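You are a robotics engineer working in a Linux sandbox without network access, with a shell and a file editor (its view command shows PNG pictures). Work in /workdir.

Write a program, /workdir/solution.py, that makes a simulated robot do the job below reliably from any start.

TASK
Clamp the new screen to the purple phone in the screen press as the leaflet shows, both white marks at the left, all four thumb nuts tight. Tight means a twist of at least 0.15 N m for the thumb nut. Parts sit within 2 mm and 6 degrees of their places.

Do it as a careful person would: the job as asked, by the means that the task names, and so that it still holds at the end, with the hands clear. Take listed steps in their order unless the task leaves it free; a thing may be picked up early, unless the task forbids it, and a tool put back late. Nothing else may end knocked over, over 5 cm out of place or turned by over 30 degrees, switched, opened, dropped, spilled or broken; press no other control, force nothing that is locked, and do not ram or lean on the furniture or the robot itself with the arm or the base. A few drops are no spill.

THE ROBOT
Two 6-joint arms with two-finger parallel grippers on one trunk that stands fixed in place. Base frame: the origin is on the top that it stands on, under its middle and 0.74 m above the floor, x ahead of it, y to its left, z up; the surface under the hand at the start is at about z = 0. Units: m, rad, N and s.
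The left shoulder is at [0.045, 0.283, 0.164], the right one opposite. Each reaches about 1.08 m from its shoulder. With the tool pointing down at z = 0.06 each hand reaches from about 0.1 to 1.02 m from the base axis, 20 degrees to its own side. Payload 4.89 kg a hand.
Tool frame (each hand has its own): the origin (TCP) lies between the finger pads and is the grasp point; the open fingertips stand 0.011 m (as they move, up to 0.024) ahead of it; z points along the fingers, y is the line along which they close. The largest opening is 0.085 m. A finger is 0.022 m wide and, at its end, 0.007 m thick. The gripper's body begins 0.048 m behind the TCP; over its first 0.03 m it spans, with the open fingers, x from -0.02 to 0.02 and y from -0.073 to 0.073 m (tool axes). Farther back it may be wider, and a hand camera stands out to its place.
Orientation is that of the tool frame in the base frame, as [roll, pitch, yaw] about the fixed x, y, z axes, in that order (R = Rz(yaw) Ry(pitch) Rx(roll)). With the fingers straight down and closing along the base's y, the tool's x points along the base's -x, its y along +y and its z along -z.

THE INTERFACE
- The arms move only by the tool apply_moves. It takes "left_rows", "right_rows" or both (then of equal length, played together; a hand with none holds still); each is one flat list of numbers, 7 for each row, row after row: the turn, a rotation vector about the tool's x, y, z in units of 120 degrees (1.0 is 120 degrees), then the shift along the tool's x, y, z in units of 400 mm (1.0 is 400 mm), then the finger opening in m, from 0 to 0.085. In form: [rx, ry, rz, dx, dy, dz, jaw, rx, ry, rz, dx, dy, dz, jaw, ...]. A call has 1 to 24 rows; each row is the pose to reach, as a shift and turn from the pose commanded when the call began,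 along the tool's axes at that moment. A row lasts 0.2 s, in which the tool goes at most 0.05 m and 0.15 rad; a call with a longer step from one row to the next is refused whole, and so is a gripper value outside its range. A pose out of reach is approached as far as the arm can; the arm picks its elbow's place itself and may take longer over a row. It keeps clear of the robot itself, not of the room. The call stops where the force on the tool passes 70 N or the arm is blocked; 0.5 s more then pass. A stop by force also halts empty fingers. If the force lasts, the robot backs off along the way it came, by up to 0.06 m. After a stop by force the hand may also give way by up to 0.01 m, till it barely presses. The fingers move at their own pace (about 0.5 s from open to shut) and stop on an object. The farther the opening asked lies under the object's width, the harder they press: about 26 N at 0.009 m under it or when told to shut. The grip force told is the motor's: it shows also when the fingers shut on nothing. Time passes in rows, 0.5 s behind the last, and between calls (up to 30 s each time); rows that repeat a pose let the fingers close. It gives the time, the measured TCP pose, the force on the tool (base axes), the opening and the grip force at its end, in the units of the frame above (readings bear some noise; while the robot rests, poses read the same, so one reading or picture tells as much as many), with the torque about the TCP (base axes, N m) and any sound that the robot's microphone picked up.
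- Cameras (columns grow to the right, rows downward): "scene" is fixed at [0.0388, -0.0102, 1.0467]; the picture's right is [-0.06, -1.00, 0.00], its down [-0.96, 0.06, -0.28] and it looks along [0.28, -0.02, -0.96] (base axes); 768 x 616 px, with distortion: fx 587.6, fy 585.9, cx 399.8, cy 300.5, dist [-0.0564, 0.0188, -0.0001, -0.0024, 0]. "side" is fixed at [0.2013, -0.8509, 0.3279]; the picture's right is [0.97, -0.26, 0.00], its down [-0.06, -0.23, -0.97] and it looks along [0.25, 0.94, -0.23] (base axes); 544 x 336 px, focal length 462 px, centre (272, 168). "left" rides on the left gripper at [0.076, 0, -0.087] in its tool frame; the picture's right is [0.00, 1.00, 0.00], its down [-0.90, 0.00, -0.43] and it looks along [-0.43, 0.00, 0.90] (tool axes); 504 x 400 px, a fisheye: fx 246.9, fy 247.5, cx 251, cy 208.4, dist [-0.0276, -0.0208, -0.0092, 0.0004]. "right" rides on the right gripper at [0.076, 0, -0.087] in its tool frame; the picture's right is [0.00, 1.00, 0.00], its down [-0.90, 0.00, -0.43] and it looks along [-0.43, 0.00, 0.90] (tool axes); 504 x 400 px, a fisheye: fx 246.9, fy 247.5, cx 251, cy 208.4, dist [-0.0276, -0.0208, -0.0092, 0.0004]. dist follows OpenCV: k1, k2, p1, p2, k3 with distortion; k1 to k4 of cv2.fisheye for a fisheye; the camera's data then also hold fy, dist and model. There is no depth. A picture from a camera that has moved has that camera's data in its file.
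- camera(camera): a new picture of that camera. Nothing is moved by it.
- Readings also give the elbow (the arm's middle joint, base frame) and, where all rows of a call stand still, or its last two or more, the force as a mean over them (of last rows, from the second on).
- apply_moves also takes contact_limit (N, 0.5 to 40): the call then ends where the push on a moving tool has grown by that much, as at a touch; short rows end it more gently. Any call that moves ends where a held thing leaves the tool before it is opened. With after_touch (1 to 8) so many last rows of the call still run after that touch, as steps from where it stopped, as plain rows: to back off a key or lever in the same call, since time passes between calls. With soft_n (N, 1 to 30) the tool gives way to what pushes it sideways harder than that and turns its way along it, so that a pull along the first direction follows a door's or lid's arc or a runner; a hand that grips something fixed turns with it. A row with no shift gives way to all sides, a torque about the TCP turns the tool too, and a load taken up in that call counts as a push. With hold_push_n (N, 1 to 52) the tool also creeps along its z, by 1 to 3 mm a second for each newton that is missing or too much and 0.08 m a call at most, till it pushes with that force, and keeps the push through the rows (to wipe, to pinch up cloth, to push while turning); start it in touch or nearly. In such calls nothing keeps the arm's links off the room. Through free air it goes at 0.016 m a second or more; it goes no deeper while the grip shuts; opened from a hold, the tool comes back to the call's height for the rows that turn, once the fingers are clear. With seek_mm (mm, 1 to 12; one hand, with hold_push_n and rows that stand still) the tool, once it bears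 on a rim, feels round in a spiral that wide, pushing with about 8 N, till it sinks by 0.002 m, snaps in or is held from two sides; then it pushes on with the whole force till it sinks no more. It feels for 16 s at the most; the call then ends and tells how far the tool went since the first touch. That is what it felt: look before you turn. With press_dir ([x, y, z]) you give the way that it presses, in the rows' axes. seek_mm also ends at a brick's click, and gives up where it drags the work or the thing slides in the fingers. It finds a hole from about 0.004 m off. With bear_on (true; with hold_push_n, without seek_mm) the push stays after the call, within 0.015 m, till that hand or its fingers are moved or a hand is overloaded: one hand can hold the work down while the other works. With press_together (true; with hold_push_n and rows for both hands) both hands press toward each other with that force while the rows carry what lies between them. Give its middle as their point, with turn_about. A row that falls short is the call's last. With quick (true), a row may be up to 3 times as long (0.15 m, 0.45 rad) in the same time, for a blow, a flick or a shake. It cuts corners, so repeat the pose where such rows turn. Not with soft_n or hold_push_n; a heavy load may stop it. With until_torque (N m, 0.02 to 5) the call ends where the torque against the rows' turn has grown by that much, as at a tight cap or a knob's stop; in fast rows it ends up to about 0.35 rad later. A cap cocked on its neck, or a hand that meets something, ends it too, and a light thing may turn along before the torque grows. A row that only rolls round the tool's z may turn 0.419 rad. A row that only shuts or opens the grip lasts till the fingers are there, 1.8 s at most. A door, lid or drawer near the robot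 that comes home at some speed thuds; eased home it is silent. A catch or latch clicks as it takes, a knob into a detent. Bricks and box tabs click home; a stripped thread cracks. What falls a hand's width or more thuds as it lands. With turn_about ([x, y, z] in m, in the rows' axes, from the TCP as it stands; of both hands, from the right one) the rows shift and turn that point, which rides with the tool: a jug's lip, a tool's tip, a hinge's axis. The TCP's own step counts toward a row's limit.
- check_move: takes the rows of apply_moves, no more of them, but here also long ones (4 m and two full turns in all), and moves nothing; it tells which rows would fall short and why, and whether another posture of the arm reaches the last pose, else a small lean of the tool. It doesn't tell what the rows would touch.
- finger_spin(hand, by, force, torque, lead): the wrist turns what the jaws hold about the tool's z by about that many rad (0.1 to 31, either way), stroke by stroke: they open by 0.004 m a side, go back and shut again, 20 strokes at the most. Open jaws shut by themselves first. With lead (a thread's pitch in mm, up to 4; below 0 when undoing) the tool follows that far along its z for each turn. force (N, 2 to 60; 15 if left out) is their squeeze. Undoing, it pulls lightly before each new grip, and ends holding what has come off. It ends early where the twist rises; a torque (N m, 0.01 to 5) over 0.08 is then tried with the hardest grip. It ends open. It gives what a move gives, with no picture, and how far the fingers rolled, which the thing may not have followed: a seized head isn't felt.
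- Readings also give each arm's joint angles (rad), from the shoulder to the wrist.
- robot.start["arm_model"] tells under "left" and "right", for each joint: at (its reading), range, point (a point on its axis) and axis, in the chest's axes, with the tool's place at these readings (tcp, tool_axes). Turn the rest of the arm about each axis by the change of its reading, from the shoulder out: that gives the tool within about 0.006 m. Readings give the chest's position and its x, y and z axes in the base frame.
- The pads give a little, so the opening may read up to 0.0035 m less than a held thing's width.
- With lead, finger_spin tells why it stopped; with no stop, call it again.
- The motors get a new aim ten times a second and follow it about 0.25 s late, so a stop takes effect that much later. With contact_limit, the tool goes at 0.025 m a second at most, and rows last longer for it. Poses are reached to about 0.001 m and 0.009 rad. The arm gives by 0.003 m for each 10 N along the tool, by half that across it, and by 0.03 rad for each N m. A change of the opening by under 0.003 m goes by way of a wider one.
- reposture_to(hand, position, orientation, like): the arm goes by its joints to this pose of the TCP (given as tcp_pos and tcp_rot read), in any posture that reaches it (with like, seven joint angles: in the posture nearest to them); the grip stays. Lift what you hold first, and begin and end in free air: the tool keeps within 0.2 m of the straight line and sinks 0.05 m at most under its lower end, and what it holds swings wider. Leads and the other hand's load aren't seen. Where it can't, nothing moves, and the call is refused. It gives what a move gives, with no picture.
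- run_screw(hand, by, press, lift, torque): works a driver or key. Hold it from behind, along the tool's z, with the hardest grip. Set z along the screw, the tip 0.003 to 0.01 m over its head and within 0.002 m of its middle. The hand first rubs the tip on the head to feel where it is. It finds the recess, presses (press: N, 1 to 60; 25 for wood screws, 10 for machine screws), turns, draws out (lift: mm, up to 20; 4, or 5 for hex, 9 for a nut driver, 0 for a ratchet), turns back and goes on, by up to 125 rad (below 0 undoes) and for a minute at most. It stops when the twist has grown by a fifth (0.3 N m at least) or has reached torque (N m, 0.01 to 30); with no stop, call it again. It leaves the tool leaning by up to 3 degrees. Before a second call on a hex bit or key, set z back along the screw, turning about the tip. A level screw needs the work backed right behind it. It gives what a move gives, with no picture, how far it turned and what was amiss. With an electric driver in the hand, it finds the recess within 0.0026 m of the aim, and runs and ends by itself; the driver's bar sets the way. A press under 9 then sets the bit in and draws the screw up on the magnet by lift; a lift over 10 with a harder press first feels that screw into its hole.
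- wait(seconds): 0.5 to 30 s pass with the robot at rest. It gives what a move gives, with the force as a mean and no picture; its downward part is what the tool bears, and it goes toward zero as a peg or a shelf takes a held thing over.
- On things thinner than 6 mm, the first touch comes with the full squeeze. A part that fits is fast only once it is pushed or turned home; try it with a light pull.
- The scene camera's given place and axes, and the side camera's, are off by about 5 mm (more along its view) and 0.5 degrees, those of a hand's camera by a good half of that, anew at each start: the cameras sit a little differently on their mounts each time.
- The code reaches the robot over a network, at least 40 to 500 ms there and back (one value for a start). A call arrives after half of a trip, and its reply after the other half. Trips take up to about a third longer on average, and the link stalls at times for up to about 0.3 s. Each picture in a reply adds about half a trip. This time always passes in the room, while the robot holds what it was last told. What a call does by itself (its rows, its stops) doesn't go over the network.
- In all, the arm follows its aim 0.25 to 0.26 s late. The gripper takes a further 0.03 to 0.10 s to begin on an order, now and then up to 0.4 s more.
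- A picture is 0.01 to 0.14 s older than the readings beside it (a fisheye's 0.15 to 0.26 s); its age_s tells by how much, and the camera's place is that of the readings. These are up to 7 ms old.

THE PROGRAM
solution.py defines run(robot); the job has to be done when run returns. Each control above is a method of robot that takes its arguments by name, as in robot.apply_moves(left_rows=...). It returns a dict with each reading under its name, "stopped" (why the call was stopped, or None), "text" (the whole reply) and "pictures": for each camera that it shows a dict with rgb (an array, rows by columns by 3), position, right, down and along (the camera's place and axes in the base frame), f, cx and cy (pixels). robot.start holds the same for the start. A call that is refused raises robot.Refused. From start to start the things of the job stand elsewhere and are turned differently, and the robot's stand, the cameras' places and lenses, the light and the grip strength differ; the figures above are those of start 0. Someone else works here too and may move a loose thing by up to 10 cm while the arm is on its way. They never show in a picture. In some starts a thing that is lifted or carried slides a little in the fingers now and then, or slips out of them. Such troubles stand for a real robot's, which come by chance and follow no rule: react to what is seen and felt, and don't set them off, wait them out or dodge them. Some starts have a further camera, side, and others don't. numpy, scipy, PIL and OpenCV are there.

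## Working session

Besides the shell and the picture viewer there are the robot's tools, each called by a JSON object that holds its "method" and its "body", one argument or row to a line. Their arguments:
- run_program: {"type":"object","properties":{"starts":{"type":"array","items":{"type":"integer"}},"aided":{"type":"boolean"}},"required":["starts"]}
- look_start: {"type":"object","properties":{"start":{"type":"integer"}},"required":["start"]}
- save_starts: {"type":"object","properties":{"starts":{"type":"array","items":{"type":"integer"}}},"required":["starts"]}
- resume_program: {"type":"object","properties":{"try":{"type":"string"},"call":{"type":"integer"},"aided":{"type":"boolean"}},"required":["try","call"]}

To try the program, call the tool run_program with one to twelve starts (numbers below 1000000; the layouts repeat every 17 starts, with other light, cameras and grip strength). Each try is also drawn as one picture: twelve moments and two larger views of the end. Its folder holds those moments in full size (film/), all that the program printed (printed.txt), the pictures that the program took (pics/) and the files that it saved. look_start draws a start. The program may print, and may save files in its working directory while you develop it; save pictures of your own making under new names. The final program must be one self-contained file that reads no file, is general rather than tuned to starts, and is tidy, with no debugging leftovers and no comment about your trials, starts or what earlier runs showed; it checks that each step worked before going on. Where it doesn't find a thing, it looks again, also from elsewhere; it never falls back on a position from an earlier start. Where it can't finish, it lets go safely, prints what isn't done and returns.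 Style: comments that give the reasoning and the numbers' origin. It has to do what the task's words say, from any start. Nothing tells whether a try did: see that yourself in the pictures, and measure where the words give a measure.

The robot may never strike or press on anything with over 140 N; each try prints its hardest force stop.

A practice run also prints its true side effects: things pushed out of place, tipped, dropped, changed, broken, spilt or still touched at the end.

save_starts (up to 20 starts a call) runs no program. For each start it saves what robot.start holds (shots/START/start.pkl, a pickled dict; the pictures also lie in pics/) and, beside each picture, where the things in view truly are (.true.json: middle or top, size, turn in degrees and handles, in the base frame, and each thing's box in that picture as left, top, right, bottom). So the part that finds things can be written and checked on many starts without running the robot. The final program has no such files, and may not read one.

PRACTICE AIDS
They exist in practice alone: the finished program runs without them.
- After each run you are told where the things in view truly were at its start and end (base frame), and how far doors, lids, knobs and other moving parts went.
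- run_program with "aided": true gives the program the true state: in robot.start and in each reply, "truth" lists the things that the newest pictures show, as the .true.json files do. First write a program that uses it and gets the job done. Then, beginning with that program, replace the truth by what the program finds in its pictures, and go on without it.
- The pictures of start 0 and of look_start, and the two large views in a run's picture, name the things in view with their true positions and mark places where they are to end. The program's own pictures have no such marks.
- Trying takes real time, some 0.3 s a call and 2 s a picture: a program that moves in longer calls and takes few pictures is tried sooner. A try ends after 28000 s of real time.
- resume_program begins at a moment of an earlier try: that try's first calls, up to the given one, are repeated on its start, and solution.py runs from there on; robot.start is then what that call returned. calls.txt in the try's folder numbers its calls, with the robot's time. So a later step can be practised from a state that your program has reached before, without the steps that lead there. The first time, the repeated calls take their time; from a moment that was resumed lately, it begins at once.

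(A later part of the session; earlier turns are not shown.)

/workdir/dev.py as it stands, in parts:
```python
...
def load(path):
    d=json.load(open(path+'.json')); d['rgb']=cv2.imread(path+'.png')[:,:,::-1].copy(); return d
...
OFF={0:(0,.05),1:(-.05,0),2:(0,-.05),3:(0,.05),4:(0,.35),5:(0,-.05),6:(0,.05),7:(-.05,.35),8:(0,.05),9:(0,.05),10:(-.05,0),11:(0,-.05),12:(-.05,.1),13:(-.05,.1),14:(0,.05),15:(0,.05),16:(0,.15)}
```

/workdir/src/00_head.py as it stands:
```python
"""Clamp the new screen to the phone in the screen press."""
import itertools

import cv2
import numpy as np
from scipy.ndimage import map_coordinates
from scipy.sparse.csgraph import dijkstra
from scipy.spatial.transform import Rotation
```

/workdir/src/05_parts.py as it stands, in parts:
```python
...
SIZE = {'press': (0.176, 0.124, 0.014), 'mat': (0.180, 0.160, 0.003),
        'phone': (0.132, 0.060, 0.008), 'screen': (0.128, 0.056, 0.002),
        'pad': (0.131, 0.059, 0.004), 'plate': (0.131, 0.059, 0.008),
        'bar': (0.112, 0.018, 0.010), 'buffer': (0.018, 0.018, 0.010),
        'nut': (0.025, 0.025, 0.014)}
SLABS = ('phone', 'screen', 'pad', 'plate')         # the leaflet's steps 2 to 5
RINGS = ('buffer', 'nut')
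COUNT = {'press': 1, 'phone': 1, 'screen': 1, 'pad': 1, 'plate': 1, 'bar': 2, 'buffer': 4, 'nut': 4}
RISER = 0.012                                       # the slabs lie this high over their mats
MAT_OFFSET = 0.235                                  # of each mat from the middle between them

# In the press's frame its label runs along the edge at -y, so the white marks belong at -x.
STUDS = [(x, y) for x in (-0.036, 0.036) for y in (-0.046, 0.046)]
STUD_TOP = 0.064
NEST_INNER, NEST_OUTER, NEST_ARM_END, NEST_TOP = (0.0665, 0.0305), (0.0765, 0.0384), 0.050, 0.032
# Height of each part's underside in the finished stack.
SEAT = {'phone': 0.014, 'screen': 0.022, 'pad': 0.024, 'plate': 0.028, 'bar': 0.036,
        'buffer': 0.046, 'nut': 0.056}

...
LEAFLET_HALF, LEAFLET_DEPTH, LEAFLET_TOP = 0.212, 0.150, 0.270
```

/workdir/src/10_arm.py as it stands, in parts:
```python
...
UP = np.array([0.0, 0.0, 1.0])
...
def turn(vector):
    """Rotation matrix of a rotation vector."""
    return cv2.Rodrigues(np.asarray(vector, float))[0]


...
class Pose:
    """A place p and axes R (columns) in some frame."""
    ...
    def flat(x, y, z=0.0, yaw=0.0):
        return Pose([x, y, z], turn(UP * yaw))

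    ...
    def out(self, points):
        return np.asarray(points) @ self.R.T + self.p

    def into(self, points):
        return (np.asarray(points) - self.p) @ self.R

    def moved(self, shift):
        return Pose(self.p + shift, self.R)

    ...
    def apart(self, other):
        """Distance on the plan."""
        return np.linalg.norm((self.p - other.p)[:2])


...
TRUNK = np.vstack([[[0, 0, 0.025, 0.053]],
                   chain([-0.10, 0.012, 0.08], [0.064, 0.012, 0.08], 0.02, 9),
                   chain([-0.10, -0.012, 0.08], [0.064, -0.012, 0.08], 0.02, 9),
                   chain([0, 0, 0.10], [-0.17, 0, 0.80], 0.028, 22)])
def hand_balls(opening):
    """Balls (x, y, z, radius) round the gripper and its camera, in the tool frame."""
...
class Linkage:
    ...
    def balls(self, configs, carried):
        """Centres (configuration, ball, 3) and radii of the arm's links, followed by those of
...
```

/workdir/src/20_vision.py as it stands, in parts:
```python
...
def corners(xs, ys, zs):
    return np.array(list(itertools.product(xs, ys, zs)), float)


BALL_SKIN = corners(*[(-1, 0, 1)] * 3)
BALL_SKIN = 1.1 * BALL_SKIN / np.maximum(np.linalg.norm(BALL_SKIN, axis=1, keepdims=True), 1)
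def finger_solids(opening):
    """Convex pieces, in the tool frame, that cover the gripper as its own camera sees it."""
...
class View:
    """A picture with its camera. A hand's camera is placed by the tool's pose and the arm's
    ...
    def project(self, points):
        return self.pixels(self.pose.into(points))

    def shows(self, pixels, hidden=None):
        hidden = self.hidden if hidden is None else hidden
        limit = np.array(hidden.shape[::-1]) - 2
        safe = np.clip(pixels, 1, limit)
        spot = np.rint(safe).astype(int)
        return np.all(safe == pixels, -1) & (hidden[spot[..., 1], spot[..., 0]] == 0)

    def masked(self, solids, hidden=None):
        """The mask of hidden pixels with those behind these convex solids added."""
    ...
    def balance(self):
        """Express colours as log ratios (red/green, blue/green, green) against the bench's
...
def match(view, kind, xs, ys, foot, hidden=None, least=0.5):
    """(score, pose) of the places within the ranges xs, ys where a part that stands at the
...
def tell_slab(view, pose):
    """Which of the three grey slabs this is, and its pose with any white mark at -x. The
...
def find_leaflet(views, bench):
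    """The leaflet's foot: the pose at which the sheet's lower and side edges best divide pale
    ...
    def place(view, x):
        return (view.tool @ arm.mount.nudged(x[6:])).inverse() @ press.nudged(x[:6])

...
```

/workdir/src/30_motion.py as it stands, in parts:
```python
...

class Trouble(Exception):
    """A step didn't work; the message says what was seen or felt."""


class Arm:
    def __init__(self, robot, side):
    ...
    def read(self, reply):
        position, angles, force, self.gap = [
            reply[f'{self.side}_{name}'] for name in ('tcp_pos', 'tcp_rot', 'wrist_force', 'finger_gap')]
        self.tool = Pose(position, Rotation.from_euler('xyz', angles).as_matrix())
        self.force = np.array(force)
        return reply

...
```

View /workdir/tmp/a.png

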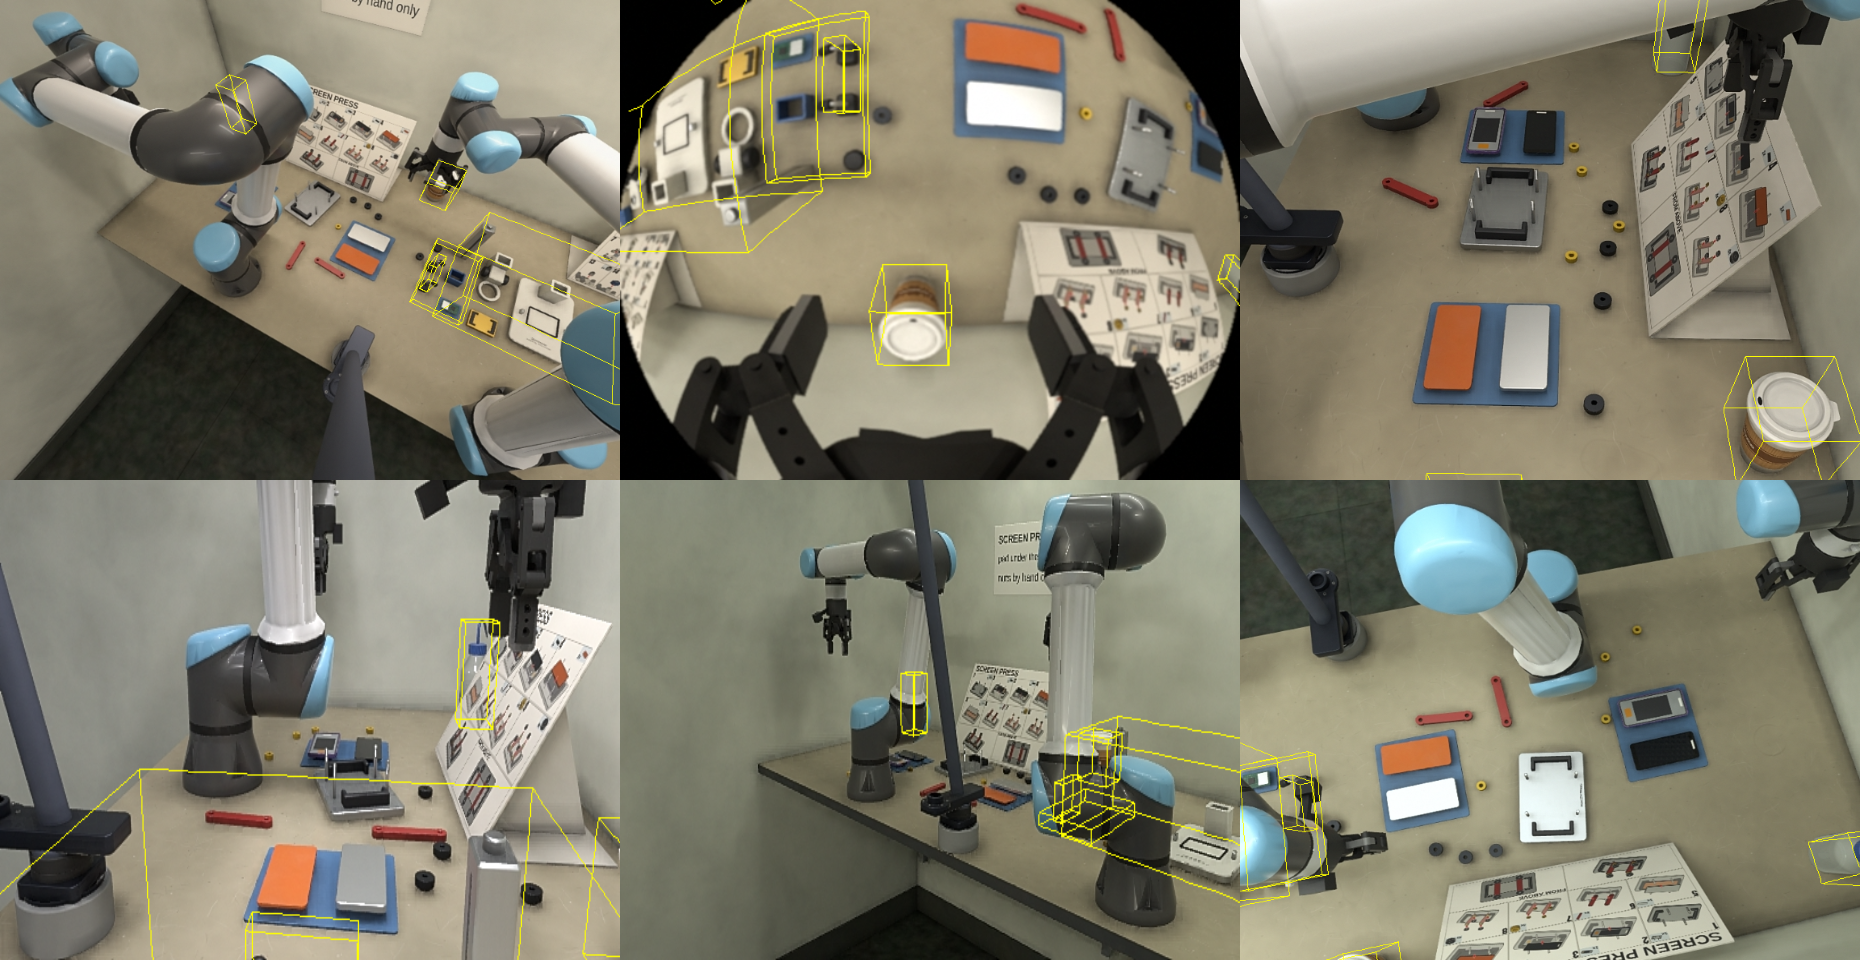

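View /workdir/tmp/b.png

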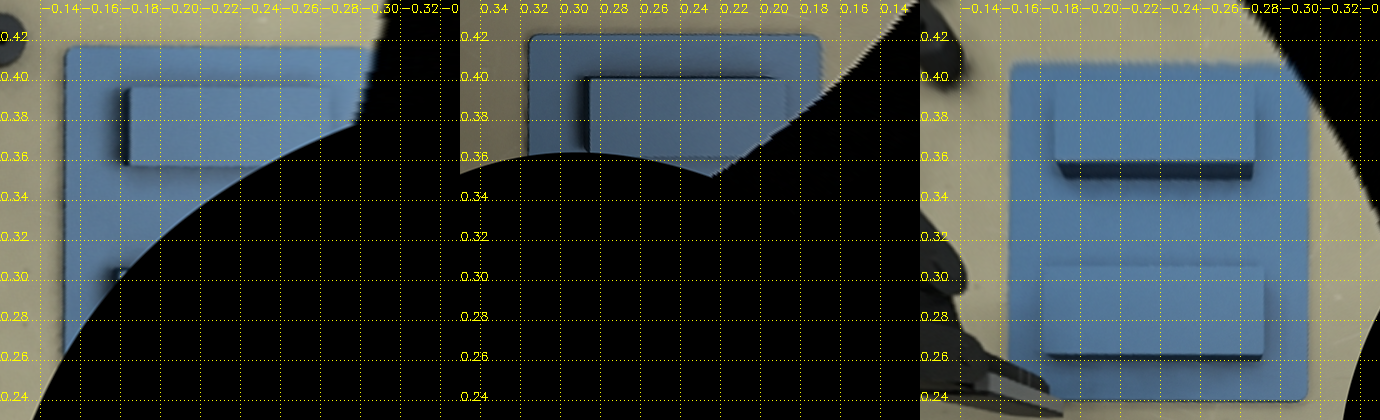

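```bash
cd /workdir; python - <<'EOF'
s=open('src/05_parts.py').read()
s=s.replace("""SEAT = {'phone': 0.014, 'screen': 0.022, 'pad': 0.024, 'plate': 0.028, 'bar': 0.036,
        'buffer': 0.046, 'nut': 0.056}""","""SEAT = {'phone': 0.014, 'screen': 0.021, 'pad': 0.023, 'plate': 0.027, 'bar': 0.035,
        'buffer': 0.045, 'nut': 0.055}""")
s=s.replace("""RISER = 0.012                                       # the slabs lie this high over their mats
MAT_OFFSET = 0.235                                  # of each mat from the middle between them
""","""MAT_OFFSET = 0.235                                  # of each mat from the middle between them
RISER, RISER_OFFSET = (0.044, 0.110, 0.012), 0.047  # two blocks on each mat carry the slabs
""")
s+='''
# What isn't part of the job keeps its place by the mats: ranges of x and y from the middle
# between the mats, and heights.
FURNITURE = {'left wall': ((-1.5, 1.0), (0.60, 1.2), 2.0), 'back wall': ((0.415, 1.0), (-2.0, 2.0), 2.0),
             'cup': ((0.285, 0.390), (-0.425, -0.320), 0.125), 'bottle': ((0.275, 0.355), (0.46, 0.54), 0.21),
             'other kit, small parts': ((-0.10, 0.14), (-0.58, -0.43), 0.03),
             'other kit, posts': ((-0.045, 0.05), (-0.465, -0.44), 0.085),
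             'other kit, tall parts': ((-0.11, 0.165), (-1.2, -0.505), 0.21),
             'other kit, leaflet': ((0.18, 0.42), (-1.2, -0.66), 0.29)}
WORKTOP = (-0.37, 0.40), (-0.43, 0.58)              # where loose parts may lie, likewise
'''
open('src/05_parts.py','w').write(s)
EOF
cat > src/25_bench.py <<'EOF'


# --------------------------------------------------------------------------------------
# What is known of the bench
# --------------------------------------------------------------------------------------
class Trouble(Exception):
    """A step didn't work; the message says what was seen or felt."""


class Box:
    """A block given by its ranges of x, y and z in a frame."""

    def __init__(self, frame, xs, ys, zs):
        self.corners = frame.out(corners(xs, ys, zs))
        self.middle = Pose(self.corners.mean(0), frame.R)
        self.half = np.ptp([xs, ys, zs], axis=1) / 2
        self.top = self.corners[:, 2].max()

    @staticmethod
    def standing(frame, size):
        return Box(frame, (-size[0] / 2, size[0] / 2), (-size[1] / 2, size[1] / 2), (0, size[2]))

    def distance(self, points):
        over = np.abs(self.middle.into(points)) - self.half
        return np.linalg.norm(np.maximum(over, 0), axis=-1) + np.minimum(over.max(-1), 0)


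class Part:
    def __init__(self, kind, pose, score=0.0, grain=np.inf):
        self.kind, self.pose, self.score = kind, pose, score
        self.grain = grain                          # metres a pixel in the view that showed it

    @property
    def box(self):
        return Box.standing(self.pose, SIZE[self.kind])


class Bench:
    def __init__(self, frame, leaflet):
        self.frame = frame
        self.furniture = [Box(frame, xs, ys, (0, height)) for xs, ys, height in FURNITURE.values()]
        # An unseen leaflet is given all the room behind the mats that it might take.
        half = LEAFLET_HALF if leaflet else 0.31
        sheet = (leaflet or frame.moved([0.18, 0, 0])) @ Pose([0, 0, 0], turn([0, np.arctan2(LEAFLET_DEPTH, LEAFLET_TOP), 0]))
        self.furniture.append(Box(sheet, (0, 0.12), (-half, half), (0, np.hypot(LEAFLET_DEPTH, LEAFLET_TOP))))
        self.mats = [Box.standing(frame.moved([0, y, 0]), SIZE['mat']) for y in (-MAT_OFFSET, MAT_OFFSET)]
        self.mats += [Box.standing(frame.moved([x, y, 0]), RISER)
                      for x in (-RISER_OFFSET, RISER_OFFSET) for y in (-MAT_OFFSET, MAT_OFFSET)]
        self.press = None
        self.loose = []                             # parts, in the base frame
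        self.fitted = []                            # parts, in the press's frame

    def missing(self, kind):
        return COUNT[kind] - sum(part.kind == kind for part in self.fitted)

    def press_boxes(self):
        if self.press is None:
            return []
        (xo, yo), press = NEST_OUTER, self.press
        return ([Box.standing(press, SIZE['press'])]
                + [Box(press, (s * NEST_ARM_END, s * xo), (-yo, yo), (0, NEST_TOP)) for s in (1, -1)]
                + [Box.standing(press @ Pose.flat(x, y), (0.006, 0.006, STUD_TOP)) for x, y in STUDS]
                + [Part(part.kind, press @ part.pose).box for part in self.fitted])

    def low_things(self, but=None):
        return self.mats + self.press_boxes() + [part.box for part in self.loose if part is not but]

    def ground(self, point):
        """The height that a small part would lie on at this place."""
        under = [box.top for box in self.mats + self.press_boxes() if box.half[:2].min() > 0.02
                 and box.distance(np.r_[point[:2], box.middle.p[2]]) < 0]
        return max(under, default=0.0)

    def region(self, centre=None, radius=np.inf):
        """Ranges of x and y: the worktop, or its share round a centre."""
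        middle = self.frame.p if centre is None else centre
        return [(max(low + origin, at - radius), min(high + origin, at + radius))
                for (low, high), origin, at in zip(WORKTOP, self.frame.p, middle)]

    def clutter_mask(self, view):
        return view.masked([box.corners for box in self.furniture[2:] if box.distance(view.pose.p) > 0.05])

    def spot_press(self, view, centre=None, radius=np.inf, hidden=None):
        """(score, pose) of the press in this view, either way round, or None."""
        found = match(view, 'press', *self.region(centre, radius), 0.0, hidden, least=0.4)
        return found[0] if found else None

    def notice(self, view, centre=None, radius=np.inf):
        """Bring the list of loose parts up to date with a view. Where it shows the bench at
        least about as finely as earlier views did, its word counts."""
        xs, ys = self.region(centre, radius)
        if not view.balance() or xs[0] >= xs[1] or ys[0] >= ys[1]:
            return
        hidden = self.clutter_mask(view)
        # The nest's black corners would pass for nuts, and fitted parts for loose ones.
        without_press = view.masked([box.corners for box in self.press_boxes()[1:]], hidden)
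        grey = any(self.missing(kind) for kind in ('phone', 'screen', 'plate'))
        seen = []
        for kind in ['plate'] * grey + [kind for kind in ('pad', 'bar') + RINGS if self.missing(kind)]:
            for score, pose in match(view, kind, xs, ys, RISER[2] * (kind in SLABS), without_press):
                pose = view.lowered(pose, self.ground(pose.p), SIZE[kind][2])
                name, pose = tell_slab(view, pose) if kind == 'plate' else (kind, pose)
                covered = any(other.box.distance(pose.p + UP * 0.001) < 0 for other in seen if other.kind in SLABS)
                if self.missing(name) and not covered:
                    seen.append(Part(name, pose, score, view.grain(pose.p)))
        for part in list(self.loose):
            x, y, _ = part.pose.p
            in_sight = view.shows(view.project(part.box.corners), without_press).mean() > 0.8
            renewed = any(new.pose.apart(part.pose) < 0.02 for new in seen)
            if (xs[0] < x < xs[1] and ys[0] < y < ys[1] and (in_sight or renewed)
                    and view.grain(part.pose.p) < max(1.3 * part.grain, 0.0013)):
                self.loose.remove(part)
        self.loose += [new for new in seen if all(new.pose.apart(old.pose) > 0.02 for old in self.loose)]
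EOF
python - <<'EOF'
s=open('/workdir/src/20_vision.py').read()
s=s.replace('''    def shows(self, pixels, hidden=None):''','''    def grain(self, point):
        """Metres that a pixel covers on the bench near this point."""
        spots = self.project(point + 0.001 * np.array([[0, 0, 0], [1, 0, 0], [0, 1, 0]]))
        return 0.001 / np.sqrt(abs(np.linalg.det(spots[1:] - spots[0])) + 1e-9)

    def lowered(self, pose, foot, height):
        """Where a part seen at `pose` is if its underside is really at the height `foot`."""
        eye = self.pose.p - UP * height
        return Pose(eye + (pose.p - eye) * (foot - eye[2]) / (pose.p[2] - eye[2]), pose.R)

    def shows(self, pixels, hidden=None):''')
open('/workdir/src/20_vision.py','w').write(s)
s=open('/workdir/src/30_motion.py').read()
s=s.replace('''class Trouble(Exception):
    """A step didn't work; the message says what was seen or felt."""


''','')
open('/workdir/src/30_motion.py','w').write(s)
EOF
cat > ts.py <<'EOF'
# survey test on saved starts
import pickle, sys, time, json, glob
exec(''.join(open('src/'+f).read() for f in ('00_head.py','05_parts.py','10_arm.py','20_vision.py','25_bench.py','30_motion.py')))
from dev import OFF
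np.set_printoptions(precision=0,suppress=True,linewidth=200)
NAMES={'screen press':'press','screenless phone':'phone','new screen':'screen','silicone pad':'pad','pressure plate':'plate','clamp bar':'bar','rubber buffer':'buffer','thumb nut':'nut','leaflet':'leaflet'}
def truths(L):
    T=[]
    for s in (L,L+17,L+34):
        for f in glob.glob(f'shots/{s}/pics/*.true.json'):
            for t in json.load(open(f))['things']:
                if t['name'] in NAMES and not any(k==NAMES[t['name']] and np.hypot(*(p.p[:2]-t['centre'][:2]))<0.015 for k,p in T):
                    T.append((NAMES[t['name']],Pose.flat(*t['centre'][:2],max(0,t['foot_top_z'][0]),np.radians(t['yaw']+(90 if 'bar' in t['name'] else 0)))))
    return T
class R: pass
def start_views(s):
    r=R(); r.start=pickle.load(open(f'shots/{s}/start.pkl','rb')); arms={h:Arm(r,h) for h in ('left','right')}
    V={}
    for n,pic in r.start['pictures'].items():
        a=arms.get(n); v=View(pic,a,a and a.tool)
        solids=[c+rr*BALL_SKIN for c,rr in zip(TRUNK[:,:3],TRUNK[:,3])]
        for b in arms.values():
            c,rr=b.link.balls(b.config,hand_balls(0.085))
            if b is a: c,rr=c[:,:26],rr[:26]; solids+=[b.tool.out(x) for x in finger_solids(0.085)]
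            solids+=[x+y*BALL_SKIN for x,y in zip(c[0],rr)]
        v.hidden=v.masked(solids)
        if v.balance(): V[n]=v
    return arms,V
if __name__=='__main__':
  for s in map(int,sys.argv[1:]):
    t0=time.time(); arms,V=start_views(s); o=np.array(OFF[s%17]); T=truths(s%17); out=f'{s} '
    for n,v in V.items():
        f=match(v,'mats',(0.15,0.5),(-0.45,0.45),0,least=0.3)
        out+=f'{n[:2]}:'+(f'{f[0][0]:.2f}{(f[0][1].p[:2]-o-[0.335,0])*1000}' if f else '-')+' '
    frame=Pose.flat(0.335+o[0],o[1]); lf=find_leaflet([v for n,v in V.items() if n!='side'],frame)
    out+='leaflet '+(f'{(lf.p[:2]-o)*1000} {np.degrees(lf.yaw):.0f}' if lf else 'NONE')+' '+str([(p.p[:2]-o)*1000-[107,0] for k,p in T if k=='leaflet'])
    print(out,f'{time.time()-t0:.1f}s',flush=True)
EOF
(python ts.py $(seq 0 2 50) > tmp/o1 & python ts.py $(seq 1 2 50) > tmp/o2; wait); sort -n tmp/o1 tmp/o2 | sed 's/\. / /g; s/\.\]/]/g; s/array//'
```

```text
0 sc:0.74[3 4] ri:0.39[7 8] le:0.36[11 -4] si:0.44[ -17 -476] leaflet [519 -36] -2 [([511., -41])] 2.3s
1 sc:0.70[-3 -2] ri:- le:0.48[-3 -6] si:0.63[  1 -10] leaflet [532  44] -1 [([523.,  43])] 2.1s
2 sc:0.66[-1  0] ri:- le:0.56[-1 -4] si:0.43[-5  0] leaflet [552 -40] 1 [([545., -41])] 2.0s
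3 sc:0.76[ 7 -8] ri:0.58[-5  0] le:- si:0.56[-1 -4] leaflet [545  -4] 1 [] 1.8s
4 sc:0.69[3 0] ri:0.44[-5  4] le:0.41[11 -4] si:- leaflet [552  -2] -3 [] 2.0s
5 sc:0.64[-5 -4] ri:0.32[23  0] le:0.61[-1 -4] si:0.50[-5  4] leaflet [508  28] -1 [] 2.2s
6 sc:0.79[7 0] ri:0.52[-1  0] le:0.56[-1 -8] si:0.40[-65  -4] leaflet [548 -10] -1 [] 2.4s
7 sc:0.71[1 0] ri:0.53[5 0] le:0.50[-3  0] si:0.44[1 4] leaflet [535  56] 1 [] 2.5s
8 sc:0.54[11 16] ri:0.52[-5  0] le:0.49[-1  0] si:0.44[3 0] leaflet [548  16] 0 [] 2.3s
9 sc:0.49[-9 -4] ri:- le:0.55[-1  0] si:0.46[-5  8] leaflet [552   0] -1 [] 2.3s
10 sc:0.79[ 5 -2] ri:0.59[ 1 -2] le:0.58[-3 -2] si:0.51[-7 -2] leaflet [555  20] -1 [] 1.9s
11 sc:0.72[-13   4] ri:- le:0.59[-17 468] si:0.51[-5 -8] leaflet [508  60] 0 [([504.,  59])] 2.3s
12 sc:0.78[-7 -2] ri:0.48[-3  6] le:0.53[-7 -2] si:0.53[9 2] leaflet [539   0] 0 [([534.,   0])] 1.9s
13 sc:0.63[-3  2] ri:0.53[ 1 -2] le:- si:0.70[ 1 10] leaflet [532  16] 0 [] 2.1s
14 sc:0.60[-1 -4] ri:0.40[15  4] le:0.54[-1  0] si:0.34[-33   8] leaflet [532  30] -1 [([523.,  28])] 1.8s
15 sc:0.68[3 0] ri:0.51[-5  0] le:0.58[-5 -4] si:0.59[-1 -8] leaflet [542   0] -1 [] 2.3s
16 sc:0.65[-9  4] ri:0.57[-5  0] le:0.55[-1  0] si:0.41[-1  0] leaflet [495  74] 2 [] 2.1s
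17 sc:0.67[11 -4] ri:0.51[-5  4] le:0.34[-1 20] si:0.65[-1  4] leaflet [528 -44] -2 [([511., -41])] 2.2s
18 sc:0.85[ 5 -6] ri:0.50[-3  2] le:0.60[ 1 -2] si:0.52[ -3 -10] leaflet [535  40] -1 [([523.,  43])] 2.2s
19 sc:0.67[-9  4] ri:0.52[-1  4] le:0.63[-1  0] si:0.50[-1  4] leaflet [552 -40] 0 [([545., -41])] 1.9s
20 sc:0.75[-1  0] ri:0.55[-1  0] le:0.33[23 -4] si:0.54[-1  4] leaflet [542   0] -1 [] 1.7s
21 sc:0.39[-1  8] ri:0.54[-1  0] le:0.45[7 0] si:0.55[-5 -4] leaflet [549  -4] -2 [] 1.8s
22 sc:0.67[-9 -8] ri:0.33[71  0] le:0.62[-5 -4] si:0.49[-5  8] leaflet [502  28] -1 [] 2.0s
23 sc:0.62[-5 -4] ri:0.58[-5  0] le:0.53[-1  0] si:0.43[-1 -8] leaflet [545  -6] -1 [] 2.0s
24 sc:0.45[5 4] ri:0.53[ 1 -4] le:0.38[1 4] si:0.56[   1 -468] leaflet [532  60] 0 [] 2.2s
25 sc:0.66[-5 -4] ri:- le:0.55[-1  0] si:0.61[-1  8] leaflet [545  -4] -1 [] 2.0s
26 sc:0.72[-13   0] ri:0.53[-5  0] le:0.51[-5 -4] si:0.46[7 8] leaflet [545   0] -1 [] 2.5s
27 sc:0.66[-11  -6] ri:0.61[-7 -2] le:0.60[-3 -2] si:0.58[-3  2] leaflet [552  24] -1 [] 2.3s
28 sc:0.83[ 7 12] ri:- le:0.64[-1  4] si:0.51[-5 -8] leaflet [518  64] 1 [([504.,  59])] 2.4s
29 sc:0.70[-11 -10] ri:0.59[1 2] le:0.50[-3 -2] si:0.51[1 6] leaflet [542  -4] 0 [([534.,   0])] 2.4s
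30 sc:0.60[ 5 -2] ri:0.59[-3  2] le:0.53[-3 -2] si:0.67[-3  2] leaflet [535  10] 1 [] 2.4s
31 sc:0.70[7 4] ri:0.58[-1 -4] le:0.53[3 8] si:0.64[3 4] leaflet [538  34] 0 [([523.,  28])] 2.4s
32 sc:0.77[11  8] ri:0.54[-5  0] le:0.61[-1 -8] si:0.64[7 0] leaflet [548   0] 0 [] 2.3s
33 sc:0.67[-1 -8] ri:0.56[3 0] le:- si:0.44[  -1 -472] leaflet [502  64] 2 [] 2.3s
34 sc:0.69[-1  4] ri:0.53[-5  4] le:0.55[-5  0] si:0.55[3 4] leaflet [519 -34] -2 [([511., -41])] 2.3s
35 sc:0.52[ -3 -18] ri:0.46[ 9 -2] le:0.57[-7 -2] si:0.35[ 1 -6] leaflet [532  40] 1 [([523.,  43])] 2.3s
36 sc:0.64[-1  4] ri:0.48[ 3 -4] le:0.38[ 7 -4] si:0.57[-5  0] leaflet [555 -44] 0 [([545., -41])] 2.5s
37 sc:0.71[7 4] ri:- le:0.60[-1  0] si:0.50[3 4] leaflet [548   0] -1 [] 2.3s
38 sc:0.74[-5  0] ri:0.59[-1  8] le:0.45[-13  -4] si:0.35[-5  4] leaflet [548  -4] -1 [] 2.4s
39 sc:0.66[-5 -8] ri:- le:0.58[-5 -4] si:0.40[-1 -4] leaflet [502  24] -1 [] 2.4s
40 sc:0.78[-5  0] ri:0.40[  -5 -472] le:0.57[-5 -4] si:0.37[  7 -12] leaflet [542 -10] -1 [] 2.4s
41 sc:0.40[-7  4] ri:0.59[-3  0] le:0.48[1 4] si:0.51[ 1 -4] leaflet [528  56] 1 [] 2.3s
42 sc:0.67[-5  4] ri:0.58[-1 -4] le:0.57[-1 -8] si:0.64[-5  0] leaflet [545   0] 0 [] 2.5s
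43 sc:0.68[7 4] ri:0.63[-1  0] le:0.51[ 3 -4] si:0.50[-1  4] leaflet [555   4] -1 [] 2.5s
44 sc:0.68[ 1 -6] ri:- le:- si:0.57[ 1 -2] leaflet [555  20] -1 [] 2.3s
45 sc:0.77[-5 -8] ri:0.50[-1 -4] le:0.61[-1  0] si:0.44[-1  0] leaflet [512  50] 1 [([504.,  59])] 2.4s
46 sc:0.56[-7  2] ri:0.53[ 1 -2] le:0.47[-7 -2] si:0.46[1 2] leaflet [542   0] -1 [([534.,   0])] 2.2s
47 sc:0.69[5 2] ri:0.54[ 1 -2] le:- si:0.62[-3  2] leaflet [538  14] 1 [] 2.3s
48 sc:0.70[-1  0] ri:0.51[-9  0] le:0.49[-5  4] si:0.55[-1  0] leaflet [528  26] 0 [([523.,  28])] 2.4s
49 sc:0.69[-1  8] ri:0.44[-5  4] le:0.40[11 -4] si:0.51[-5  0] leaflet [539   2] 0 [] 2.3s
50 sc:0.79[  7 -12] ri:0.57[-5 -4] le:0.58[-1 -4] si:- leaflet [502  68] 1 [] 2.1s
```

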